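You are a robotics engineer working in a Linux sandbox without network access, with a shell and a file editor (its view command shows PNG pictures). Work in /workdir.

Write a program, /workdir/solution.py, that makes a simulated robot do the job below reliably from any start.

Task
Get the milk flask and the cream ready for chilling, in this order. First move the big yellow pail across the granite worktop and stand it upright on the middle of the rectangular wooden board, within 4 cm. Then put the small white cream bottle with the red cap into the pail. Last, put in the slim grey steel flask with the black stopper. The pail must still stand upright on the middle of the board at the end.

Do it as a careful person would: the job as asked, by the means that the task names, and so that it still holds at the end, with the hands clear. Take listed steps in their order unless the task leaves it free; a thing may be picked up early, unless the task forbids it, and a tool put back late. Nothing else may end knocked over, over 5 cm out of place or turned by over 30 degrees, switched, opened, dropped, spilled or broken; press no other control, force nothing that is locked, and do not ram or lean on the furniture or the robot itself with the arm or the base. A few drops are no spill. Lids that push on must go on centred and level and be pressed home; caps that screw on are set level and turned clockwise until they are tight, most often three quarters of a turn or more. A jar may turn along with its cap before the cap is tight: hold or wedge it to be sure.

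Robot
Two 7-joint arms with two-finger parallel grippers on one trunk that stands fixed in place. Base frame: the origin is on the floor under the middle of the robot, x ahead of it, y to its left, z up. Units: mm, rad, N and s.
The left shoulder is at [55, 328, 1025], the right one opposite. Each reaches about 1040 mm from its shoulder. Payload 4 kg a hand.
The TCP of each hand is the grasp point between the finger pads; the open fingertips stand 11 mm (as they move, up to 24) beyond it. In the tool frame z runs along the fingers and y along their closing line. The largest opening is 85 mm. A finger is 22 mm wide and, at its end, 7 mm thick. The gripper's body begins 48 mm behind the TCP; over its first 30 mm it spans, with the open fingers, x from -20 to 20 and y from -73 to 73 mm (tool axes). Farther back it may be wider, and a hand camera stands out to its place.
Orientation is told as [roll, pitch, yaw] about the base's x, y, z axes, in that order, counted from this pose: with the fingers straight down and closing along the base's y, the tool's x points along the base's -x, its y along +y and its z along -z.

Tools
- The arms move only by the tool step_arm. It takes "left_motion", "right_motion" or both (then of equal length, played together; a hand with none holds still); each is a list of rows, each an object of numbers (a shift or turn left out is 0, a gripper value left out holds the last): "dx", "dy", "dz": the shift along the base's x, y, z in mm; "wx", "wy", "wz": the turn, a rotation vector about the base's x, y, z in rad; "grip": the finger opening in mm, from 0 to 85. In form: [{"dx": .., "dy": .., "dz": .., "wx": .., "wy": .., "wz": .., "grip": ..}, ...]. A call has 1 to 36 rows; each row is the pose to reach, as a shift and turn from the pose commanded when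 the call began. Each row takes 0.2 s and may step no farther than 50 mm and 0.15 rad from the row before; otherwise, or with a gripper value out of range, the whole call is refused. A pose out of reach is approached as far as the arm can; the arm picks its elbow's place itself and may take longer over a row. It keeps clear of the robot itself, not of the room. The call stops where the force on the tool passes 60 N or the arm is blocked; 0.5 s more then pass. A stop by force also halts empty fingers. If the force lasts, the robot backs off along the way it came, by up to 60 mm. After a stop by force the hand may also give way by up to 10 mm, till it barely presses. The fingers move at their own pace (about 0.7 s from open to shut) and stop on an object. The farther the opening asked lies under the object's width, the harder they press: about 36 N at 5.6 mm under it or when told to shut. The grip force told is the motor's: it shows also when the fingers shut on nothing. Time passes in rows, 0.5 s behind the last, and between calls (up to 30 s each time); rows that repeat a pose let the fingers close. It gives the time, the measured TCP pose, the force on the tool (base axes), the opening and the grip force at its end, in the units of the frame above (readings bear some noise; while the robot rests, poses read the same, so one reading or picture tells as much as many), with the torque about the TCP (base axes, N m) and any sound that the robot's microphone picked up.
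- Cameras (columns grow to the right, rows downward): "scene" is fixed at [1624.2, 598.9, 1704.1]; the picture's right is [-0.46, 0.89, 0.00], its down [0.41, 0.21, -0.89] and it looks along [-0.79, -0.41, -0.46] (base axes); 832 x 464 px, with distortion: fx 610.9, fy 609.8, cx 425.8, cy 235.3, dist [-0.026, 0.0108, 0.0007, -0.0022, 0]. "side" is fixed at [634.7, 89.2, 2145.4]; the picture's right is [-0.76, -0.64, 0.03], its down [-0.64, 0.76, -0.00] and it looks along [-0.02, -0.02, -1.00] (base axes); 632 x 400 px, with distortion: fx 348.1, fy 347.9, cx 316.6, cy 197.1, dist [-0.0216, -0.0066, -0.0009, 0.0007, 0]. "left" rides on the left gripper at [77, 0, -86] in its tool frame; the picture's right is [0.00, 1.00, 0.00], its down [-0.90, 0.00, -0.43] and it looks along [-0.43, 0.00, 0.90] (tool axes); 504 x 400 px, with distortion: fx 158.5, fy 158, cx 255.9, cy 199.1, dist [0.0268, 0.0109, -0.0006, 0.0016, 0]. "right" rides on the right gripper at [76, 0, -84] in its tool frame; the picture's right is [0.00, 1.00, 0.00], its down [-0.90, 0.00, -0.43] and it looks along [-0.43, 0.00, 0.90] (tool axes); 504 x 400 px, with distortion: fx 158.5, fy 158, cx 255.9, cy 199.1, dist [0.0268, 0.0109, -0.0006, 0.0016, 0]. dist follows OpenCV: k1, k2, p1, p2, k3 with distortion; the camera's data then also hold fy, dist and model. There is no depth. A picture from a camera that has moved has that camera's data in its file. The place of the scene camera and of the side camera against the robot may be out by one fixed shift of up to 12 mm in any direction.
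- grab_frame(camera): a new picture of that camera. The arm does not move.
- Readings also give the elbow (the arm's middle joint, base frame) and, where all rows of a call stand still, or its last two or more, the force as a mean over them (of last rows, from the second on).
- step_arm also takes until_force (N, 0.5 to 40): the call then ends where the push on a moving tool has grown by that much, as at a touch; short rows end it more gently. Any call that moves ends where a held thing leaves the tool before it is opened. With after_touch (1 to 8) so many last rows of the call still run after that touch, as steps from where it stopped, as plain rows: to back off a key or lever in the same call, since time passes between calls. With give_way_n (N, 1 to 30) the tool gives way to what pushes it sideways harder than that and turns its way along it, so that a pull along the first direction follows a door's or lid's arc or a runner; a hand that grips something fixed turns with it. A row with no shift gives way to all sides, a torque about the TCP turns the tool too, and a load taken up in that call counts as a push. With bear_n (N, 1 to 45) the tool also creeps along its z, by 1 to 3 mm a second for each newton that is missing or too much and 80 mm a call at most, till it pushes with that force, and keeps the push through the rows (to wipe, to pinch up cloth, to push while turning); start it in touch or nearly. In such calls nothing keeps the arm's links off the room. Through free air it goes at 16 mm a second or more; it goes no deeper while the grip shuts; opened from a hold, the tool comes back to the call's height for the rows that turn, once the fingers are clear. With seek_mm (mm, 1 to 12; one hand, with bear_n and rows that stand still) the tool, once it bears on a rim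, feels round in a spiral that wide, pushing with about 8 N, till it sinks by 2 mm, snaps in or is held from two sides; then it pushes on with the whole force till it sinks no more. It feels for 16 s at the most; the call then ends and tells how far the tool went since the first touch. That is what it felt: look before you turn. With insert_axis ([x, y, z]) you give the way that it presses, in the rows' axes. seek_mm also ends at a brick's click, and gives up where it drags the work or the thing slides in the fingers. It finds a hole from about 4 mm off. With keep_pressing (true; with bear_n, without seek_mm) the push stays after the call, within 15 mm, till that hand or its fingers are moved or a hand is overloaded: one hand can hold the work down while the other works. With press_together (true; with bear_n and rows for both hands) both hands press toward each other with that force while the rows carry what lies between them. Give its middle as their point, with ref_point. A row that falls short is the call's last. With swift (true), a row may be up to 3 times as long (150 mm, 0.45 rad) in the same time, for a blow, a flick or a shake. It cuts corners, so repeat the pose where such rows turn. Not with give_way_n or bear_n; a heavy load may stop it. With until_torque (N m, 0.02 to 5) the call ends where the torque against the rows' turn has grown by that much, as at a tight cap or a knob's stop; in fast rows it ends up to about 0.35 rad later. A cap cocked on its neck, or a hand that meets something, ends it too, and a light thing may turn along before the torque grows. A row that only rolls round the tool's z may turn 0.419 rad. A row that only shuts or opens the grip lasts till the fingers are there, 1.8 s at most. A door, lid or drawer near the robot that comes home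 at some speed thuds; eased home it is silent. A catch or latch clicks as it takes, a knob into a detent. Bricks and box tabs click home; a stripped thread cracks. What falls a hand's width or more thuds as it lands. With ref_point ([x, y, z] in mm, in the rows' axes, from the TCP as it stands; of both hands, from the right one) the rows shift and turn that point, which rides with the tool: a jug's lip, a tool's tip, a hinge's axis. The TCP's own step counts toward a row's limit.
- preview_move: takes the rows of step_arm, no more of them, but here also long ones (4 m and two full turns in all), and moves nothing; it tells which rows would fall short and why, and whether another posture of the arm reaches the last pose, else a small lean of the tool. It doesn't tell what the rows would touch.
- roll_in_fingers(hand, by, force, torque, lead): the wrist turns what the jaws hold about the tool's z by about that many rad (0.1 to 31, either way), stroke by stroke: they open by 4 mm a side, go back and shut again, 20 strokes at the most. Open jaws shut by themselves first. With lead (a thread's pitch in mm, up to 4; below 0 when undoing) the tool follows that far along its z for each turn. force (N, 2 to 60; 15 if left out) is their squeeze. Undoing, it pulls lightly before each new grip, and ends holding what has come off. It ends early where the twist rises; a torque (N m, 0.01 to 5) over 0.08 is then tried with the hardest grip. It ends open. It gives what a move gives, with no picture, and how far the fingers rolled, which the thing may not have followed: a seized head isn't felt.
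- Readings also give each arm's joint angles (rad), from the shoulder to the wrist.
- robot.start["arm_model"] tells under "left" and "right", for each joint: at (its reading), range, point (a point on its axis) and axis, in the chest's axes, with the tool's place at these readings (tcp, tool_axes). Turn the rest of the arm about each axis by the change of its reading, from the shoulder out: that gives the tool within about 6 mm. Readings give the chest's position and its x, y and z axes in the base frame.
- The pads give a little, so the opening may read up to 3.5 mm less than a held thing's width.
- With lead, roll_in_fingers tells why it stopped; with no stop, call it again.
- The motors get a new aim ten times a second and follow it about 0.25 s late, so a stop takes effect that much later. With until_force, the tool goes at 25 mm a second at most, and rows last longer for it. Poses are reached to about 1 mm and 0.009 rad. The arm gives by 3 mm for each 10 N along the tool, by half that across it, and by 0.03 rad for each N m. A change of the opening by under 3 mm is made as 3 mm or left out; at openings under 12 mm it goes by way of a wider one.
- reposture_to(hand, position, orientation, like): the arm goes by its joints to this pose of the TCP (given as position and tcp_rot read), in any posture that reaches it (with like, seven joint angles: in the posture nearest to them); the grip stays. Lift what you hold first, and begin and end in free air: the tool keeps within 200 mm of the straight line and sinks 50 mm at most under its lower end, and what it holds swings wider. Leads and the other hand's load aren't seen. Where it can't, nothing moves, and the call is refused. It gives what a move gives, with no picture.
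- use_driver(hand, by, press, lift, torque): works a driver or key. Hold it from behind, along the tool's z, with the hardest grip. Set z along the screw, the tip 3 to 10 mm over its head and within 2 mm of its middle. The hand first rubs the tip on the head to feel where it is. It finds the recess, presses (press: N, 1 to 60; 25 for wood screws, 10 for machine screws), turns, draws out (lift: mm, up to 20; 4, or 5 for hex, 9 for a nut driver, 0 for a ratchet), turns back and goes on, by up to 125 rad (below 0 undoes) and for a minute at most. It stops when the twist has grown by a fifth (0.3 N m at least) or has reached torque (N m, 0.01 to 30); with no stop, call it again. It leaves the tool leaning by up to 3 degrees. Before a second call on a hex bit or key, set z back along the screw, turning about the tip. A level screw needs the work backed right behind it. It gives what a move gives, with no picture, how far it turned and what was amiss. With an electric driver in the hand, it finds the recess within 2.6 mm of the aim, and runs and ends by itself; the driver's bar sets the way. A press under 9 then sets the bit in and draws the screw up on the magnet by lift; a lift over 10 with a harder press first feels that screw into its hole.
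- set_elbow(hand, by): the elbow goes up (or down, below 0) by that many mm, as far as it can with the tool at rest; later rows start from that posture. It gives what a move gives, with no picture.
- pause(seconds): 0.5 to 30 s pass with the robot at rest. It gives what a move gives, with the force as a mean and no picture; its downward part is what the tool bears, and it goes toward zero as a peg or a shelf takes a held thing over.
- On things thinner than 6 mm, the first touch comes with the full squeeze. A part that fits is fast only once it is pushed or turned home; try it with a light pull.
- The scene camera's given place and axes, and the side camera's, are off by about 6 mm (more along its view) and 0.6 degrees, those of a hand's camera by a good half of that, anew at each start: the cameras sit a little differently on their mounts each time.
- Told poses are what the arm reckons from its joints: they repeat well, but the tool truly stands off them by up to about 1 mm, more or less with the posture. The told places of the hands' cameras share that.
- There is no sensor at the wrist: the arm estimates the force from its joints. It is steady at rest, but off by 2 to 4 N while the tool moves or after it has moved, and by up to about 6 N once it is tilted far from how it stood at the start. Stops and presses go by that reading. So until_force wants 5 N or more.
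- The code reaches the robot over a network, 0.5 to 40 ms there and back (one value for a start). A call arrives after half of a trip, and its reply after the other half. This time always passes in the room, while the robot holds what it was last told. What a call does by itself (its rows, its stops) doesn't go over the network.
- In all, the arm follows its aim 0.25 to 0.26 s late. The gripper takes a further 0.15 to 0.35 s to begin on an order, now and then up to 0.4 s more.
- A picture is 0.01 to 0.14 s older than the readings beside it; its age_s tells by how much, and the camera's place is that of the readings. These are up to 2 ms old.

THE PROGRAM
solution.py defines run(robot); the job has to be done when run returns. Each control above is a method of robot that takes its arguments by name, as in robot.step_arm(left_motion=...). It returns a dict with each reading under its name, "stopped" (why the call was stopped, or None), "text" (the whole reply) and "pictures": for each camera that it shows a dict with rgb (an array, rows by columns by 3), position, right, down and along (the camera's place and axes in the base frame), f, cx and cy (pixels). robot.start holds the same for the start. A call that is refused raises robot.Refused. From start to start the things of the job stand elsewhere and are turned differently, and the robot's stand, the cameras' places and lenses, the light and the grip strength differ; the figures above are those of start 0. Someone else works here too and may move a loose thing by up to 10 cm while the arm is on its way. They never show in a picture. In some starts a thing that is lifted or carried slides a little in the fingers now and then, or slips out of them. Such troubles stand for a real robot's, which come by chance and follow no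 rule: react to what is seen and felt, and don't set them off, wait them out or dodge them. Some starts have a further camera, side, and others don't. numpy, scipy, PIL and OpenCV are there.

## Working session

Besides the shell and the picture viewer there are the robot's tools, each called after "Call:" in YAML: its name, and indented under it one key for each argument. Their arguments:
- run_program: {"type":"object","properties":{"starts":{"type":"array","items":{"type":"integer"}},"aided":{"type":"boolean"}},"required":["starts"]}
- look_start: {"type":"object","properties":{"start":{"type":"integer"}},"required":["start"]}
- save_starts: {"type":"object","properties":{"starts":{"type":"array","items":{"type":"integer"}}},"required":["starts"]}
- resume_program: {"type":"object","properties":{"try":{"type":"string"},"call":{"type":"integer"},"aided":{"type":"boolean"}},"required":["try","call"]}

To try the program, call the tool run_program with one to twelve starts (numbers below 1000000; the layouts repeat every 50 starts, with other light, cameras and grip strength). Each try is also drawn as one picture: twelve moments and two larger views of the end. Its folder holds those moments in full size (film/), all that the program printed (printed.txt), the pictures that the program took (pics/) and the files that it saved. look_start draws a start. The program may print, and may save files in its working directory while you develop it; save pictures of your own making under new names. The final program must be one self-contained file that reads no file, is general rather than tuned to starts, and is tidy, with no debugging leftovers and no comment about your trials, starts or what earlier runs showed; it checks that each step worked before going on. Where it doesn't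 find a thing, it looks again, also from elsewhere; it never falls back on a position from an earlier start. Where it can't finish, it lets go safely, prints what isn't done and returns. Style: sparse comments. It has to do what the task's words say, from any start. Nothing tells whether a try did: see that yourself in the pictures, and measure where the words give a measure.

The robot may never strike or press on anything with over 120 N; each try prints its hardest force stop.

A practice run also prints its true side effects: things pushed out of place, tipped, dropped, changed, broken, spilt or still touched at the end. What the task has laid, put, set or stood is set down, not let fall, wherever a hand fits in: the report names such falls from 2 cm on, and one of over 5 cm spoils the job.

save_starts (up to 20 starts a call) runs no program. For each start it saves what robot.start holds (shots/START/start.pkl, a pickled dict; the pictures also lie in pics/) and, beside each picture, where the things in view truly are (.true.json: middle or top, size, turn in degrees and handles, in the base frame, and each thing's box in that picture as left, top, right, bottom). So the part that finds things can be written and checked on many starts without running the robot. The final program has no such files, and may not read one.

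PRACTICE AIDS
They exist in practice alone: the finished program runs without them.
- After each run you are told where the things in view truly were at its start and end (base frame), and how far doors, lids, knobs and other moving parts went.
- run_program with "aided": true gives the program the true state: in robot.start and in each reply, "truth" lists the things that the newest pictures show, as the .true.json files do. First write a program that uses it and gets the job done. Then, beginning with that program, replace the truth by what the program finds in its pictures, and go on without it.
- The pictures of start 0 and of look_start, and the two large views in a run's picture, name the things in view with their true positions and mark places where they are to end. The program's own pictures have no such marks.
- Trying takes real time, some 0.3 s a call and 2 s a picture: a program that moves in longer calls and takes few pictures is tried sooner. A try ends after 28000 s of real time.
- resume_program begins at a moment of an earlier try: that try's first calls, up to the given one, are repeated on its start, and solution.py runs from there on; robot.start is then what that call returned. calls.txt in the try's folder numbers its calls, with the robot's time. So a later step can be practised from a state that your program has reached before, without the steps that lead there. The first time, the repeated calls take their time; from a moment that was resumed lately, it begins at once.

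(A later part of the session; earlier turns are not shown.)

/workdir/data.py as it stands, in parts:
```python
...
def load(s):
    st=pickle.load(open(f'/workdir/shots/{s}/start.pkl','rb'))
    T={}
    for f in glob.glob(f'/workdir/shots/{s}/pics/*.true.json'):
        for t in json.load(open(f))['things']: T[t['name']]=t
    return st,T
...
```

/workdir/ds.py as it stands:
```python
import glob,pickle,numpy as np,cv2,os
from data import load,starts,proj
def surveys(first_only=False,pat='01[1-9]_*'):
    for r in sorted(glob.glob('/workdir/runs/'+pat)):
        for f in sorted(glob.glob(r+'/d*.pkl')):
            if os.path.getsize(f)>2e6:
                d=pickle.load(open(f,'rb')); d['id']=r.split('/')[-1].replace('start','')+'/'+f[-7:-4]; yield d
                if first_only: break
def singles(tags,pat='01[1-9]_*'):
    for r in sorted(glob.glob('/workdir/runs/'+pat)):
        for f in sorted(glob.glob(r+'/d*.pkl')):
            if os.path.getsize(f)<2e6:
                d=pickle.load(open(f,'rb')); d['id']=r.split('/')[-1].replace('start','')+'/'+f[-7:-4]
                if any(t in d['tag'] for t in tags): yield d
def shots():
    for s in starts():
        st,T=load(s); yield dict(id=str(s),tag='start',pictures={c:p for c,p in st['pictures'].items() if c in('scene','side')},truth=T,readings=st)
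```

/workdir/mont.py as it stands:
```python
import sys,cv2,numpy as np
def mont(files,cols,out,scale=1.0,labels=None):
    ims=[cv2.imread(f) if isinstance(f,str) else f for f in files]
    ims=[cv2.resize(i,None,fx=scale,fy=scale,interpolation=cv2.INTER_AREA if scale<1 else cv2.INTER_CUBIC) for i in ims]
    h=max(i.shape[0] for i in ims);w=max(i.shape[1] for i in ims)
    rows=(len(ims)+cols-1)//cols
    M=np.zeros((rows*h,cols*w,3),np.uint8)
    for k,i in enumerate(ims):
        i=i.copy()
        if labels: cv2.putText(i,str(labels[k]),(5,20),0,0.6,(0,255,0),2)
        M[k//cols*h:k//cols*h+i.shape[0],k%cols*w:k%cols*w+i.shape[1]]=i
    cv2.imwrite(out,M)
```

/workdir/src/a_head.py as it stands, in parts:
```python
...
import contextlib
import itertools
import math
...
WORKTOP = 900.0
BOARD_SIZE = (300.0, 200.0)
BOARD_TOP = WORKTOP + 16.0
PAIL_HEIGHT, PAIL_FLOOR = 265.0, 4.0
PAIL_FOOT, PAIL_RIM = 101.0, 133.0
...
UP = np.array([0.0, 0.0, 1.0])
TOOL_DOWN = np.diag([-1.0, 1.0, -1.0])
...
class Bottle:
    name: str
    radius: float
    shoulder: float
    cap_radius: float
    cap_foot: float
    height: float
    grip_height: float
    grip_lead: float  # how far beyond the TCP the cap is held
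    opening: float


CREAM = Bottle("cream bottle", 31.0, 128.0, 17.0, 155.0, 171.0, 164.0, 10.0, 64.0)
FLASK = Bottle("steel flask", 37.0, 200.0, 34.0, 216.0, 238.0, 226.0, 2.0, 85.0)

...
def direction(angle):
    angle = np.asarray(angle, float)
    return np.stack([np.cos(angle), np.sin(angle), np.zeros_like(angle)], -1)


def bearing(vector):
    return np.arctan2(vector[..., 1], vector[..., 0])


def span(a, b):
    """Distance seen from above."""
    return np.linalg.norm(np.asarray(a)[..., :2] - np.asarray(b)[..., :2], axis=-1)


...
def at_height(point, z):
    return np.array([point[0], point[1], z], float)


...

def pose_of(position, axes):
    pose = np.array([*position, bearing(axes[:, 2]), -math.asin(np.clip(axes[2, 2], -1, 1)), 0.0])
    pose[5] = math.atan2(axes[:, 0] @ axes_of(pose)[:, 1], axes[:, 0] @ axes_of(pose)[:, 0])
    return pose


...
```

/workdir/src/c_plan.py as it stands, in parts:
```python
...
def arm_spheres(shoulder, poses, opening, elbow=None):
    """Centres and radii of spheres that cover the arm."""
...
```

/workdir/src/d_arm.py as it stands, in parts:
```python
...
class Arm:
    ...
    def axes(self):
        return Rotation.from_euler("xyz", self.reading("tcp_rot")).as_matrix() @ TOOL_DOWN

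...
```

```bash
cd /workdir
cat > src/b_see.py <<'E'
# ---------------------------------------------------------------- seeing

def ramp(value, zero, one):
    return np.clip((value - zero) / (one - zero), 0, 1)


def blur(image, sigma):
    return cv2.GaussianBlur(image.astype(np.float32), (0, 0), sigma)


class View:
    """One picture, split into layers that tell how much each pixel looks like a material."""

    def __init__(self, picture, on_hand, robot_spheres):
        self.picture, self.on_hand = picture, on_hand
        self.position = np.array(picture["position"], float)
        self.axes = np.column_stack([picture["right"], picture["down"], picture["along"]])
        self.clear = self.unblocked(*robot_spheres)
        raw = blur(picture["rgb"], 0.7) + 3
        top = raw.max(2)
        greyish = (self.clear > 0) & (top > 60) & (top < 230) & (raw.min(2) > 0.65 * top)
        greys = raw[greyish] if greyish.sum() > 500 else raw.reshape(-1, 3)
        level = greys.mean(1, keepdims=True)
        red, green, blue = np.moveaxis(raw / np.median(greys / level, axis=0) / np.median(level), -1, 0)
        light, warm, cool = (red + green + blue) / 3, green / red, blue / green
        burnt = ramp(raw[..., 0], 245, 255)
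        neutral = ramp(np.maximum(np.abs(red - green), np.abs(green - blue)) / (light + 0.3), 0.2, 0.1)
        grain = np.sqrt(blur((light - blur(light, 2)) ** 2, 1.5))
        self.light = light
        self.layers = {
            "yellow": ramp(cool, 0.66, 0.5) * ramp(warm, 0.62, 0.7) * ramp(warm - 0.15 * burnt, 1.04, 0.98)
            * ramp(light, 0.15, 0.25),
            "wood": ramp(cool, 0.52, 0.6) * ramp(cool, 0.9, 0.8) * ramp(warm, 0.72, 0.78)
            * ramp(warm - 0.15 * burnt, 0.97, 0.92) * ramp(light, 0.4, 0.55),
            "red": ramp(warm, 0.7, 0.42) * ramp(cool, 1.5, 1.25) * ramp(cool, 0.55, 0.7) * ramp(red, 0.45, 0.7),
            "white": ramp(blue, 0.95, 1.3) * ramp(warm, 0.6, 0.8),
            "black": ramp(light, 0.68, 0.42),
            "steel": neutral * ramp(light, 0.25, 0.4) * ramp(light, 1.2, 0.95) * ramp(grain, 0.1, 0.05),
            "granite": neutral * ramp(grain, 0.04, 0.08),
        }

    def pixels(self, points):
        local = (points - self.position) @ self.axes
        x, y = (local[..., i] / np.maximum(local[..., 2], 1) for i in (0, 1))
        k1, k2, p1, p2, k3 = self.picture.get("dist", np.zeros(5))
        r2 = np.minimum(x * x + y * y, 5 if self.on_hand else 1.5)
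        gain = 1 + r2 * (k1 + r2 * (k2 + r2 * k3)) + 2 * (p1 * np.clip(y, -3, 3) + p2 * np.clip(x, -3, 3))
        column = self.picture["f"] * (x * gain + p2 * r2) + self.picture["cx"]
        row = self.picture.get("fy", self.picture["f"]) * (y * gain + p1 * r2) + self.picture["cy"]
        return np.clip(np.stack([column, row], -1), -3000, 3000)

    def unblocked(self, centres, radii):
        """One where the robot does not stand in the picture."""
        mask = np.ones(self.picture["rgb"].shape[:2], np.float32)
        turns = np.linspace(0, 2 * math.pi, 12, endpoint=False)[:, None]
        for centre, radius in zip(centres, radii + (5 if self.on_hand else 18)):
            ray = centre - self.position
            if ray @ self.axes[:, 2] > radius:
                across = np.cross(ray, self.axes[:, 0])
                across /= np.linalg.norm(across)
                ring = np.cos(turns) * across + np.sin(turns) * np.cross(across, ray) / np.linalg.norm(ray)
                cv2.fillConvexPoly(mask, self.pixels(centre + radius * ring).astype(np.int32), 0)
        if self.on_hand:
            mask[round(self.picture["cy"] + 0.56 * self.picture["f"]):] = 0
        return mask

    @staticmethod
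    def read(image, pixels):
        return ndimage.map_coordinates(image, [pixels[..., 1], pixels[..., 0]], order=1)

    def sees(self, points, pail):
        """One for the points that are in the picture and not hidden by the robot or the pail's wall."""
        seen = self.read(self.clear, self.pixels(points))
        if pail is None:
            return seen
        ray = self.position - points
        to_rim = np.clip((pail[2] + PAIL_HEIGHT - points[..., 2:]) / np.maximum(ray[..., 2:], 1), 0, 1)
        inside = []
        for part in np.linspace(0, 1, 6):
            passing = points + part * to_rim * ray
            inside.append(span(passing, pail) < PAIL_FOOT + 0.135 * (passing[..., 2] - pail[2]))
        return seen * (np.all(inside, 0) | ~np.any(inside, 0))

    def cover(self, layer, points, pail=None):
        """How much the visible ones of these points look like a material, and the share that is visible."""
        seen = self.sees(points, pail)
        return (seen * self.read(self.layers[layer], self.pixels(points))).sum(-1) / (seen.sum(-1) + 0.1), seen.mean(-1)

    def contrast(self, layer, loop, margin, pail=None):
        """How well a material fills a closed outline and ends there, and the share of the outline that is visible."""
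        corners = self.pixels(loop)
        sides = np.roll(corners, -1, -2) - corners
        middles, length = corners + sides / 2, np.linalg.norm(sides, axis=-1) + 1e-6
        outward = np.stack([sides[..., 1], -sides[..., 0]], -1)
        outward *= np.sign((outward * middles).sum((-1, -2), keepdims=True)) / length[..., None]
        outward *= 1.2 + margin * self.picture["f"] / np.linalg.norm(loop - self.position, axis=-1, keepdims=True)
        inner, outer = middles - outward, middles + outward
        weight = np.linalg.norm(np.roll(loop, -1, -2) - loop, axis=-1) * self.picture["f"]
        weight = np.minimum(length, weight / np.linalg.norm(loop - self.position, axis=-1))
        seen = self.sees((loop + np.roll(loop, -1, -2)) / 2, pail) * self.read(self.clear, inner) * self.read(self.clear, outer)
        step = self.read(self.layers[layer], inner) - self.read(self.layers[layer], outer)
        return (weight * seen * step).sum(-1) / ((weight * seen).sum(-1) + 1), (weight * seen).sum(-1) / weight.sum(-1)

    def outline(self, feet, low, high, lip=0.0, count=12):
        """The outline of an upright cone between two (height, radius) circles, as a loop of points for each foot."""
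        (z0, r0), (z1, r1) = low, high
        eye = self.position - feet
        shrink = np.maximum(eye[..., 2] - z1, 1) / np.maximum(eye[..., 2] - z0, 2)
        half = np.arccos(np.clip((r1 - shrink * r0) / ((1 - shrink) * span(self.position, feet) + 1e-6), -1, 1))[..., None]
        arc, side = np.linspace(0, 1, 2 * count), np.linspace(0, 1, count // 2 + 2)[1:-1]
        angles = np.concatenate([half + arc * (2 * math.pi - 2 * half), -half + 0 * side,
                                 half * np.linspace(-1, 1, count), half + 0 * side], -1)
        rise = np.where(half > 0, np.concatenate([1 + 0 * arc, side[::-1], np.zeros(count), side]), 1)[..., None]
        radius = r0 + rise * (r1 - r0) + lip * (rise == 1)
        return feet[..., None, :] + radius * direction(angles + bearing(eye)[..., None]) + UP * (z0 + rise * (z1 - z0))

    def face(self, feet, radius, heights, angles=(-0.6, 0, 0.6)):
        """Points on the side of an upright cylinder that is turned to the camera."""
        angle, height = (grid.ravel() for grid in np.meshgrid(angles, heights))
        return feet[..., None, :] + radius * direction(bearing(self.position - feet)[..., None] + angle) + UP * height[:, None]


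def pail_match(view, feet, margin):
    loop = view.outline(feet, (2, PAIL_FOOT), (PAIL_HEIGHT - 2, PAIL_RIM - 2), 6.5, 12 if margin > 8 else 24)
    return view.contrast("yellow", loop, margin)


def board_match(view, places, margin, pail):
    """A place is the board's x, y and turn."""
    along, across = direction(places[..., 2, None]), direction(places[..., 2, None] + math.pi / 2)
    middle, (length, width) = places[..., None, :] * [1, 1, 0], BOARD_SIZE
    edges = []
    for out, depth, size in ((along, length, width), (across, width, length), (-along, length, width), (-across, width, length)):
        edge = middle + out * depth / 2 + np.cross(UP, out) * np.arange(-size / 2, size / 2 + 1, 25)[:, None]
        facing = ((view.position - edge) * out).sum(-1, keepdims=True) > 0
        edges.append(edge + UP * np.where(facing, WORKTOP + 3, BOARD_TOP))
    return view.contrast("wood", np.concatenate(edges, -2), margin, pail)


def cap_match(view, feet, margin, bottle, pail):
    loop = view.outline(feet, (bottle.cap_foot, bottle.cap_radius), (bottle.height, bottle.cap_radius))
    return view.contrast(bottle.cap_colour, loop, min(margin, bottle.cap_radius / 3), pail)


def bottle_match(view, feet, margin, bottle, pail):
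    """The cap has to stand out, be of one colour, and sit on the right kind of body."""
    edge, seen = cap_match(view, feet, margin, bottle, pail)
    filled, _ = view.cover(bottle.cap_colour, view.face(feet, bottle.cap_radius / 2, [bottle.height - 3], range(6)), pail)
    if bottle == CREAM:
        body, shown = view.cover("white", view.face(feet, 27, [132], (-0.9, 0, 0.9)), pail)
    else:
        body, shown = view.cover("steel", view.face(feet, bottle.radius, [40, 80, 120, 160]), pail)
        shown = shown * ramp(span(view.position, feet) / (view.position[2] - feet[..., 2]), 0.1, 0.3)
    if pail is not None:
        shown = shown * (span(feet, pail) > PAIL_FOOT)  # in the pail everything is tinted
    return 1.3 * edge * filled * (1 - 0.6 * shown * (1 - body)), seen


def support(views, match, places, margin):
    """For each view how much it speaks for or against a thing being at these places."""
    votes = []
    for view in views:
        score, seen = match(view, places, margin)
        votes.append((np.minimum(score, 1) - 0.3) * ramp(seen, 0.05, 0.5))
    return np.array(votes)


def refine(views, match, place, steps, margin=2.0):
    """The best place nearby on ever finer grids, how well it matches, and how much of the outline was seen."""
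    offsets = np.array(list(itertools.product(*[np.arange(-3, 4) * step if step else [0] for step in steps])))
    for scale in (1, 0.4, 0.15):
        places = place + scale * offsets
        scores, seen = np.moveaxis([match(view, places, max(margin, scale * steps[0])) for view in views], 1, 0)
        weights = seen.mean(1, keepdims=True) * [[1 if view.on_hand else 0.15] for view in views]
        merit = (scores * weights).sum(0) / (weights.sum() + 1e-6)
        place = np.average(places, axis=0, weights=ramp(merit, merit.max() - 0.03, merit.max()))
    return place, merit.max(), weights.sum()


def search_grid(step):
    """Places all over the part of the room that the job can be in."""
    return np.stack(np.meshgrid(np.arange(100, 1150, step), np.arange(-800, 950, step), [WORKTOP], indexing="ij"), -1)[:, :, 0]


def search(views, match, places, worthwhile, step):
    """The place on a grid that the views agree on best, each within its mounting error, and their vote for it."""
    if not worthwhile.any():
        return None, 0.0
    total = np.zeros(worthwhile.shape)
    for view, votes in zip(views, support(views, match, places[worthwhile], 0.7 * step)):
        chart = np.full(worthwhile.shape, -0.3)
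        chart[worthwhile] = votes
        size = 2 * round((8 if view.on_hand else 22) / step) + 1
        total += 0.8 * ndimage.maximum_filter(chart, (size, size, 1)[:chart.ndim]) + 0.2 * chart
    best = np.unravel_index(total.argmax(), total.shape)
    return places[best], total[best]


def glimpses(views, layer, points, pail=None):
    """In how many views a material shows at these points."""
    return sum(np.multiply(*view.cover(layer, points, pail)) for view in views)


def find_pail(views, board):
    places = search_grid(20)
    places[..., 2] = ground(places, board, None)
    worthwhile = glimpses(views, "yellow", places[..., None, :] + UP * [[100], [200]]) > 0.7
    foot, vote = search(views, pail_match, places, worthwhile, 20)
    if vote < 0.6:
        return None, vote
    return refine(views, pail_match, foot, (8, 8, 0))[0], vote


def find_handle(views, pail):
    """The azimuth of the bail's white grip; the spout bulges out opposite to it."""
    azimuths = np.radians(np.arange(0, 360, 3))
    out, across = direction(azimuths)[:, None], direction(azimuths + math.pi / 2)[:, None]
    grip = pail + 146 * out + np.linspace(-36, 36, 7)[:, None] * across + UP * (PAIL_HEIGHT - 28)
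    spout = pail + (PAIL_RIM + 10) * out + np.linspace(-12, 12, 3)[:, None] * across + UP * PAIL_HEIGHT
    total = np.zeros(len(azimuths))
    for view in views:
        shift = refine([view], pail_match, pail, (6, 6, 0))[0] - pail
        white = np.max([np.multiply(*view.cover("white", grip + shift + nudge * out, pail + shift)) for nudge in (-4, 0, 4)], 0)
        bulge = np.multiply(*view.cover("yellow", spout + shift))
        for cue, width in ((white, 13), (0.5 * bulge, 8)):
            total += np.maximum(cue - 0.4 * (np.roll(cue, width) + np.roll(cue, -width)), 0) ** 2
    return azimuths[ndimage.uniform_filter1d(total, 5, mode="wrap").argmax()], total


def find_board(views, pail):
    grid = search_grid(20)
    nearby = np.concatenate([radius * direction(np.arange(12) * math.pi / 6) for radius in (60, 120)])
    worthwhile = glimpses(views, "wood", grid[..., None, :] + nearby, pail) > 0.15
    places = np.repeat(grid[:, :, None], 15, axis=2)
    places[..., 2] = np.arange(15) * math.pi / 15
    match = functools.partial(board_match, pail=pail)
    place, vote = search(views, match, places, np.repeat(worthwhile[..., None], 15, axis=2), 20)
    if vote < 0.3:
        return None, vote
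    return refine(views, match, place, (8, 8, 0.05))[0], vote


def ground(places, board, pail):
    """The height at which a thing stands at these places."""
    height = np.full(places.shape[:-1], WORKTOP)
    if board is not None:
        offset = (places - board) * [1, 1, 0]
        on_board = [np.abs(offset @ direction(board[2] + k * math.pi / 2)) < BOARD_SIZE[k] / 2 for k in (0, 1)]
        height = np.where(np.all(on_board, 0), BOARD_TOP, height)
    return height if pail is None else np.where(span(places, pail) < PAIL_FOOT, pail[2] + PAIL_FLOOR, height)


def find_bottle(views, bottle, board, pail):
    places = search_grid(7)
    places[..., 2] = ground(places, board, pail)
    worthwhile = glimpses(views, bottle.cap_colour, places[..., None, :] + UP * bottle.grip_height, pail) > 0.4
    foot, vote = search(views, functools.partial(bottle_match, bottle=bottle, pail=pail), places, worthwhile, 7)
    if vote < 0.1:
        return None, vote
    return refine(views, functools.partial(bottle_match, bottle=bottle, pail=pail), foot, (4, 4, 0))[0], vote
E
python3 - <<'E'
p='/workdir/src/a_head.py'; s=open(p).read()
s=s.replace("import itertools","import functools\nimport itertools").replace("    name: str\n","    name: str\n    cap_colour: str\n").replace('"cream bottle", 31','"cream bottle", "red", 31').replace('"steel flask", 37','"steel flask", "black", 37')
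open(p,'w').write(s)
E
cat > tv.py <<'E'
import sys,time
from ds import *
from mont import mont
for f in ('a_head','c_plan','b_see'): exec(open(f'/workdir/src/{f}.py').read())
np.set_printoptions(suppress=True,precision=1,linewidth=200)
SH={'left':np.array([60,330,1025.]),'right':np.array([60,-330,1025.])}
def spheres(r):
    out=[]
    for n in SH:
        ax=Rotation.from_euler('xyz',r[n+'_tcp_rot']).as_matrix()@TOOL_DOWN
        out.append(arm_spheres(SH[n],pose_of(r[n+'_position'],ax),r[n+'_opening'],np.array(r[n+'_elbow'],float)))
    return [np.concatenate(x) for x in zip(*out)]
def views_of(d,skip=()): return [View(p,c in SH,spheres(d['readings'])) for c,p in d['pictures'].items() if c not in skip]
def foot(T,n): return at_height(T[n]['centre'],max(T[n]['foot_top_z'][0],900))
def board_of(T):
    B=T['wooden board']; return np.array([*B['centre'][:2],np.radians(B['yaw']+(90 if B['size'][0]<B['size'][1] else 0))])
def layers(v):
    L=v.layers; im=np.zeros(v.clear.shape+(3,))
    for n,c in (('granite',(0,70,0)),('yellow',(0,255,255)),('wood',(0,110,220)),('red',(0,0,255)),('white',(255,255,255)),('black',(160,0,0)),('steel',(140,0,140))): im=np.maximum(im,L[n][...,None]*c)
    return (im*(0.25+0.75*v.clear[...,None])+40*(1-v.clear[...,None])).clip(0,255).astype(np.uint8)
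def bgr(v): return v.picture['rgb'][...,::-1].copy()
def get(id):
    r,f=id.split('/'); a,b=r.split('_'); d=pickle.load(open(f'/workdir/runs/{a}_start{b}/d{f}.pkl','rb')); d['id']=id; return d
E
python3 - <<'E'
from tv import *
ims=[]
for id in ('011_0/001','013_48/001'):
    V=views_of(get(id)); ims+=[cv2.resize(layers(v),(504,400)) if k<2 else layers(v) for k,v in enumerate(V)][1:]
mont(ims,3,'v/a.png')
E
```

```text
(no output)
```

View /workdir/v/a.png

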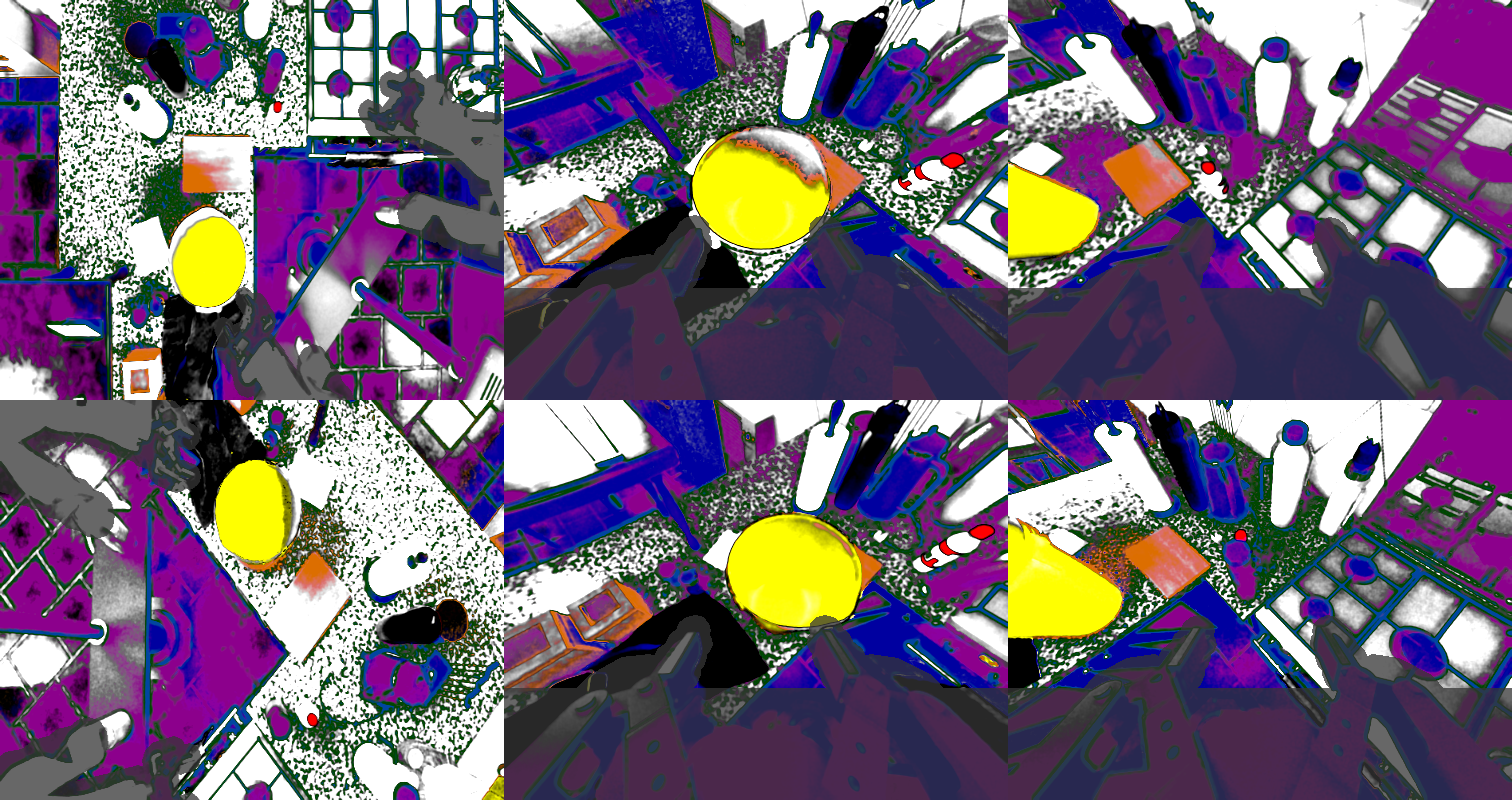

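```bash
cd /workdir && cat build.sh && wc -l src/*.py && cat src/a_head.py src/b_see.py
```

```text
#!/bin/bash
cd /workdir/src; python3 - "$@" <<'P'
import sys
open('../solution.py','w').write('\n\n'.join(open(f+'.py').read() for f in sys.argv[1:]))
P
  102 src/a_head.py
  260 src/b_see.py
   39 src/b_stub.py
  377 src/c_plan.py
  112 src/d_arm.py
  189 src/e_job.py
 1079 total
"""Stand the yellow pail on the wooden board, then put the cream bottle and the steel flask into it.

Lengths are in mm. A pose is [x, y, z, heading, pitch, roll] of the TCP: pitch counts down from
level, and at roll 0 the fingers close sideways with the hand camera on top.
"""
import contextlib
import functools
import itertools
import math
from dataclasses import dataclass, replace

import cv2
import numpy as np
from scipy import ndimage
from scipy.optimize import least_squares
from scipy.spatial.transform import Rotation, Slerp

WORKTOP = 900.0
BOARD_SIZE = (300.0, 200.0)
BOARD_TOP = WORKTOP + 16.0
PAIL_HEIGHT, PAIL_FLOOR = 265.0, 4.0
PAIL_FOOT, PAIL_RIM = 101.0, 133.0
PAIL_TAPER = 0.11

WRIST, UPPER_ARM, FOREARM = 309.5, 421.0, 314.0
REACH = 729.0
UP = np.array([0.0, 0.0, 1.0])
TOOL_DOWN = np.diag([-1.0, 1.0, -1.0])


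@dataclass(frozen=True)
class Bottle:
    name: str
    cap_colour: str
    radius: float
    shoulder: float
    cap_radius: float
    cap_foot: float
    height: float
    grip_height: float
    grip_lead: float  # how far beyond the TCP the cap is held
    opening: float


CREAM = Bottle("cream bottle", "red", 31.0, 128.0, 17.0, 155.0, 171.0, 164.0, 10.0, 64.0)
FLASK = Bottle("steel flask", "black", 37.0, 200.0, 34.0, 216.0, 238.0, 226.0, 2.0, 85.0)


class Trouble(Exception):
    """A step did not work; it may be tried again after a fresh look."""


def direction(angle):
    angle = np.asarray(angle, float)
    return np.stack([np.cos(angle), np.sin(angle), np.zeros_like(angle)], -1)


def bearing(vector):
    return np.arctan2(vector[..., 1], vector[..., 0])


def span(a, b):
    """Distance seen from above."""
    return np.linalg.norm(np.asarray(a)[..., :2] - np.asarray(b)[..., :2], axis=-1)


def wrap(angle):
    return (angle + math.pi) % (2 * math.pi) - math.pi


def at_height(point, z):
    return np.array([point[0], point[1], z], float)


def axes_of(poses):
    heading, pitch, roll = (np.asarray(poses)[..., i, None] for i in (3, 4, 5))
    ahead = direction(heading[..., 0])
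    z = ahead * np.cos(pitch) - UP * np.sin(pitch)
    x = ahead * np.sin(pitch) + UP * np.cos(pitch)
    y = np.cross(z, x)
    return np.stack([x * np.cos(roll) + y * np.sin(roll), y * np.cos(roll) - x * np.sin(roll), z], -1)


def pose_of(position, axes):
    pose = np.array([*position, bearing(axes[:, 2]), -math.asin(np.clip(axes[2, 2], -1, 1)), 0.0])
    pose[5] = math.atan2(axes[:, 0] @ axes_of(pose)[:, 1], axes[:, 0] @ axes_of(pose)[:, 0])
    return pose


def shifted(pose, shift):
    return np.asarray(pose) + np.concatenate([shift, np.zeros(3)])


def polyline(corners, step=12.0):
    """Points along straight legs; angles (all but the first three numbers) count 200 mm a radian."""
    corners = np.array(corners, float)
    corners[:, 3:] = np.unwrap(corners[:, 3:], axis=0)
    points = [corners[:1]]
    for a, b in zip(corners, corners[1:]):
        length = np.linalg.norm((b - a)[:3]) + 200 * np.linalg.norm((b - a)[3:])
        points.append(np.linspace(a, b, math.ceil(length / step) + 1)[1:])
    return np.concatenate(points)
# ---------------------------------------------------------------- seeing

def ramp(value, zero, one):
    return np.clip((value - zero) / (one - zero), 0, 1)


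def blur(image, sigma):
    return cv2.GaussianBlur(image.astype(np.float32), (0, 0), sigma)


class View:
    """One picture, split into layers that tell how much each pixel looks like a material."""

    def __init__(self, picture, on_hand, robot_spheres):
        self.picture, self.on_hand = picture, on_hand
        self.position = np.array(picture["position"], float)
        self.axes = np.column_stack([picture["right"], picture["down"], picture["along"]])
        self.clear = self.unblocked(*robot_spheres)
        raw = blur(picture["rgb"], 0.7) + 3
        top = raw.max(2)
        greyish = (self.clear > 0) & (top > 60) & (top < 230) & (raw.min(2) > 0.65 * top)
        greys = raw[greyish] if greyish.sum() > 500 else raw.reshape(-1, 3)
        level = greys.mean(1, keepdims=True)
        red, green, blue = np.moveaxis(raw / np.median(greys / level, axis=0) / np.median(level), -1, 0)
        light, warm, cool = (red + green + blue) / 3, green / red, blue / green
        burnt = ramp(raw[..., 0], 245, 255)
        neutral = ramp(np.maximum(np.abs(red - green), np.abs(green - blue)) / (light + 0.3), 0.2, 0.1)
        grain = np.sqrt(blur((light - blur(light, 2)) ** 2, 1.5))
        self.light = light
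        self.layers = {
            "yellow": ramp(cool, 0.66, 0.5) * ramp(warm, 0.62, 0.7) * ramp(warm - 0.15 * burnt, 1.04, 0.98)
            * ramp(light, 0.15, 0.25),
            "wood": ramp(cool, 0.52, 0.6) * ramp(cool, 0.9, 0.8) * ramp(warm, 0.72, 0.78)
            * ramp(warm - 0.15 * burnt, 0.97, 0.92) * ramp(light, 0.4, 0.55),
            "red": ramp(warm, 0.7, 0.42) * ramp(cool, 1.5, 1.25) * ramp(cool, 0.55, 0.7) * ramp(red, 0.45, 0.7),
            "white": ramp(blue, 0.95, 1.3) * ramp(warm, 0.6, 0.8),
            "black": ramp(light, 0.68, 0.42),
            "steel": neutral * ramp(light, 0.25, 0.4) * ramp(light, 1.2, 0.95) * ramp(grain, 0.1, 0.05),
            "granite": neutral * ramp(grain, 0.04, 0.08),
        }

    def pixels(self, points):
        local = (points - self.position) @ self.axes
        x, y = (local[..., i] / np.maximum(local[..., 2], 1) for i in (0, 1))
        k1, k2, p1, p2, k3 = self.picture.get("dist", np.zeros(5))
        r2 = np.minimum(x * x + y * y, 5 if self.on_hand else 1.5)
        gain = 1 + r2 * (k1 + r2 * (k2 + r2 * k3)) + 2 * (p1 * np.clip(y, -3, 3) + p2 * np.clip(x, -3, 3))
        column = self.picture["f"] * (x * gain + p2 * r2) + self.picture["cx"]
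        row = self.picture.get("fy", self.picture["f"]) * (y * gain + p1 * r2) + self.picture["cy"]
        return np.clip(np.stack([column, row], -1), -3000, 3000)

    def unblocked(self, centres, radii):
        """One where the robot does not stand in the picture."""
        mask = np.ones(self.picture["rgb"].shape[:2], np.float32)
        turns = np.linspace(0, 2 * math.pi, 12, endpoint=False)[:, None]
        for centre, radius in zip(centres, radii + (5 if self.on_hand else 18)):
            ray = centre - self.position
            if ray @ self.axes[:, 2] > radius:
                across = np.cross(ray, self.axes[:, 0])
                across /= np.linalg.norm(across)
                ring = np.cos(turns) * across + np.sin(turns) * np.cross(across, ray) / np.linalg.norm(ray)
                cv2.fillConvexPoly(mask, self.pixels(centre + radius * ring).astype(np.int32), 0)
        if self.on_hand:
            mask[round(self.picture["cy"] + 0.56 * self.picture["f"]):] = 0
        return mask

    @staticmethod
    def read(image, pixels):
        return ndimage.map_coordinates(image, [pixels[..., 1], pixels[..., 0]], order=1)

    def sees(self, points, pail):
        """One for the points that are in the picture and not hidden by the robot or the pail's wall."""
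        seen = self.read(self.clear, self.pixels(points))
        if pail is None:
            return seen
        ray = self.position - points
        to_rim = np.clip((pail[2] + PAIL_HEIGHT - points[..., 2:]) / np.maximum(ray[..., 2:], 1), 0, 1)
        inside = []
        for part in np.linspace(0, 1, 6):
            passing = points + part * to_rim * ray
            inside.append(span(passing, pail) < PAIL_FOOT + 0.135 * (passing[..., 2] - pail[2]))
        return seen * (np.all(inside, 0) | ~np.any(inside, 0))

    def cover(self, layer, points, pail=None):
        """How much the visible ones of these points look like a material, and the share that is visible."""
        seen = self.sees(points, pail)
        return (seen * self.read(self.layers[layer], self.pixels(points))).sum(-1) / (seen.sum(-1) + 0.1), seen.mean(-1)

    def contrast(self, layer, loop, margin, pail=None):
        """How well a material fills a closed outline and ends there, and the share of the outline that is visible."""
        corners = self.pixels(loop)
        sides = np.roll(corners, -1, -2) - corners
        middles, length = corners + sides / 2, np.linalg.norm(sides, axis=-1) + 1e-6
        outward = np.stack([sides[..., 1], -sides[..., 0]], -1)
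        outward *= np.sign((outward * middles).sum((-1, -2), keepdims=True)) / length[..., None]
        outward *= 1.2 + margin * self.picture["f"] / np.linalg.norm(loop - self.position, axis=-1, keepdims=True)
        inner, outer = middles - outward, middles + outward
        weight = np.linalg.norm(np.roll(loop, -1, -2) - loop, axis=-1) * self.picture["f"]
        weight = np.minimum(length, weight / np.linalg.norm(loop - self.position, axis=-1))
        seen = self.sees((loop + np.roll(loop, -1, -2)) / 2, pail) * self.read(self.clear, inner) * self.read(self.clear, outer)
        step = self.read(self.layers[layer], inner) - self.read(self.layers[layer], outer)
        return (weight * seen * step).sum(-1) / ((weight * seen).sum(-1) + 1), (weight * seen).sum(-1) / weight.sum(-1)

    def outline(self, feet, low, high, lip=0.0, count=12):
        """The outline of an upright cone between two (height, radius) circles, as a loop of points for each foot."""
        (z0, r0), (z1, r1) = low, high
        eye = self.position - feet
        shrink = np.maximum(eye[..., 2] - z1, 1) / np.maximum(eye[..., 2] - z0, 2)
        half = np.arccos(np.clip((r1 - shrink * r0) / ((1 - shrink) * span(self.position, feet) + 1e-6), -1, 1))[..., None]
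        arc, side = np.linspace(0, 1, 2 * count), np.linspace(0, 1, count // 2 + 2)[1:-1]
        angles = np.concatenate([half + arc * (2 * math.pi - 2 * half), -half + 0 * side,
                                 half * np.linspace(-1, 1, count), half + 0 * side], -1)
        rise = np.where(half > 0, np.concatenate([1 + 0 * arc, side[::-1], np.zeros(count), side]), 1)[..., None]
        radius = r0 + rise * (r1 - r0) + lip * (rise == 1)
        return feet[..., None, :] + radius * direction(angles + bearing(eye)[..., None]) + UP * (z0 + rise * (z1 - z0))

    def face(self, feet, radius, heights, angles=(-0.6, 0, 0.6)):
        """Points on the side of an upright cylinder that is turned to the camera."""
        angle, height = (grid.ravel() for grid in np.meshgrid(angles, heights))
        return feet[..., None, :] + radius * direction(bearing(self.position - feet)[..., None] + angle) + UP * height[:, None]


def pail_match(view, feet, margin):
    loop = view.outline(feet, (2, PAIL_FOOT), (PAIL_HEIGHT - 2, PAIL_RIM - 2), 6.5, 12 if margin > 8 else 24)
    return view.contrast("yellow", loop, margin)


def board_match(view, places, margin, pail):
    """A place is the board's x, y and turn."""
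    along, across = direction(places[..., 2, None]), direction(places[..., 2, None] + math.pi / 2)
    middle, (length, width) = places[..., None, :] * [1, 1, 0], BOARD_SIZE
    edges = []
    for out, depth, size in ((along, length, width), (across, width, length), (-along, length, width), (-across, width, length)):
        edge = middle + out * depth / 2 + np.cross(UP, out) * np.arange(-size / 2, size / 2 + 1, 25)[:, None]
        facing = ((view.position - edge) * out).sum(-1, keepdims=True) > 0
        edges.append(edge + UP * np.where(facing, WORKTOP + 3, BOARD_TOP))
    return view.contrast("wood", np.concatenate(edges, -2), margin, pail)


def cap_match(view, feet, margin, bottle, pail):
    loop = view.outline(feet, (bottle.cap_foot, bottle.cap_radius), (bottle.height, bottle.cap_radius))
    return view.contrast(bottle.cap_colour, loop, min(margin, bottle.cap_radius / 3), pail)


def bottle_match(view, feet, margin, bottle, pail):
    """The cap has to stand out, be of one colour, and sit on the right kind of body."""
    edge, seen = cap_match(view, feet, margin, bottle, pail)
    filled, _ = view.cover(bottle.cap_colour, view.face(feet, bottle.cap_radius / 2, [bottle.height - 3], range(6)), pail)
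    if bottle == CREAM:
        body, shown = view.cover("white", view.face(feet, 27, [132], (-0.9, 0, 0.9)), pail)
    else:
        body, shown = view.cover("steel", view.face(feet, bottle.radius, [40, 80, 120, 160]), pail)
        shown = shown * ramp(span(view.position, feet) / (view.position[2] - feet[..., 2]), 0.1, 0.3)
    if pail is not None:
        shown = shown * (span(feet, pail) > PAIL_FOOT)  # in the pail everything is tinted
    return 1.3 * edge * filled * (1 - 0.6 * shown * (1 - body)), seen


def support(views, match, places, margin):
    """For each view how much it speaks for or against a thing being at these places."""
    votes = []
    for view in views:
        score, seen = match(view, places, margin)
        votes.append((np.minimum(score, 1) - 0.3) * ramp(seen, 0.05, 0.5))
    return np.array(votes)


def refine(views, match, place, steps, margin=2.0):
    """The best place nearby on ever finer grids, how well it matches, and how much of the outline was seen."""
    offsets = np.array(list(itertools.product(*[np.arange(-3, 4) * step if step else [0] for step in steps])))
    for scale in (1, 0.4, 0.15):
        places = place + scale * offsets
        scores, seen = np.moveaxis([match(view, places, max(margin, scale * steps[0])) for view in views], 1, 0)
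        weights = seen.mean(1, keepdims=True) * [[1 if view.on_hand else 0.15] for view in views]
        merit = (scores * weights).sum(0) / (weights.sum() + 1e-6)
        place = np.average(places, axis=0, weights=ramp(merit, merit.max() - 0.03, merit.max()))
    return place, merit.max(), weights.sum()


def search_grid(step):
    """Places all over the part of the room that the job can be in."""
    return np.stack(np.meshgrid(np.arange(100, 1150, step), np.arange(-800, 950, step), [WORKTOP], indexing="ij"), -1)[:, :, 0]


def search(views, match, places, worthwhile, step):
    """The place on a grid that the views agree on best, each within its mounting error, and their vote for it."""
    if not worthwhile.any():
        return None, 0.0
    total = np.zeros(worthwhile.shape)
    for view, votes in zip(views, support(views, match, places[worthwhile], 0.7 * step)):
        chart = np.full(worthwhile.shape, -0.3)
        chart[worthwhile] = votes
        size = 2 * round((8 if view.on_hand else 22) / step) + 1
        total += 0.8 * ndimage.maximum_filter(chart, (size, size, 1)[:chart.ndim]) + 0.2 * chart
    best = np.unravel_index(total.argmax(), total.shape)
    return places[best], total[best]


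def glimpses(views, layer, points, pail=None):
    """In how many views a material shows at these points."""
    return sum(np.multiply(*view.cover(layer, points, pail)) for view in views)


def find_pail(views, board):
    places = search_grid(20)
    places[..., 2] = ground(places, board, None)
    worthwhile = glimpses(views, "yellow", places[..., None, :] + UP * [[100], [200]]) > 0.7
    foot, vote = search(views, pail_match, places, worthwhile, 20)
    if vote < 0.6:
        return None, vote
    return refine(views, pail_match, foot, (8, 8, 0))[0], vote


def find_handle(views, pail):
    """The azimuth of the bail's white grip; the spout bulges out opposite to it."""
    azimuths = np.radians(np.arange(0, 360, 3))
    out, across = direction(azimuths)[:, None], direction(azimuths + math.pi / 2)[:, None]
    grip = pail + 146 * out + np.linspace(-36, 36, 7)[:, None] * across + UP * (PAIL_HEIGHT - 28)
    spout = pail + (PAIL_RIM + 10) * out + np.linspace(-12, 12, 3)[:, None] * across + UP * PAIL_HEIGHT
    total = np.zeros(len(azimuths))
    for view in views:
        shift = refine([view], pail_match, pail, (6, 6, 0))[0] - pail
        white = np.max([np.multiply(*view.cover("white", grip + shift + nudge * out, pail + shift)) for nudge in (-4, 0, 4)], 0)
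        bulge = np.multiply(*view.cover("yellow", spout + shift))
        for cue, width in ((white, 13), (0.5 * bulge, 8)):
            total += np.maximum(cue - 0.4 * (np.roll(cue, width) + np.roll(cue, -width)), 0) ** 2
    return azimuths[ndimage.uniform_filter1d(total, 5, mode="wrap").argmax()], total


def find_board(views, pail):
    grid = search_grid(20)
    nearby = np.concatenate([radius * direction(np.arange(12) * math.pi / 6) for radius in (60, 120)])
    worthwhile = glimpses(views, "wood", grid[..., None, :] + nearby, pail) > 0.15
    places = np.repeat(grid[:, :, None], 15, axis=2)
    places[..., 2] = np.arange(15) * math.pi / 15
    match = functools.partial(board_match, pail=pail)
    place, vote = search(views, match, places, np.repeat(worthwhile[..., None], 15, axis=2), 20)
    if vote < 0.3:
        return None, vote
    return refine(views, match, place, (8, 8, 0.05))[0], vote


def ground(places, board, pail):
    """The height at which a thing stands at these places."""
    height = np.full(places.shape[:-1], WORKTOP)
    if board is not None:
        offset = (places - board) * [1, 1, 0]
        on_board = [np.abs(offset @ direction(board[2] + k * math.pi / 2)) < BOARD_SIZE[k] / 2 for k in (0, 1)]
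        height = np.where(np.all(on_board, 0), BOARD_TOP, height)
    return height if pail is None else np.where(span(places, pail) < PAIL_FOOT, pail[2] + PAIL_FLOOR, height)


def find_bottle(views, bottle, board, pail):
    places = search_grid(7)
    places[..., 2] = ground(places, board, pail)
    worthwhile = glimpses(views, bottle.cap_colour, places[..., None, :] + UP * bottle.grip_height, pail) > 0.4
    foot, vote = search(views, functools.partial(bottle_match, bottle=bottle, pail=pail), places, worthwhile, 7)
    if vote < 0.1:
        return None, vote
    return refine(views, functools.partial(bottle_match, bottle=bottle, pail=pail), foot, (4, 4, 0))[0], vote
```

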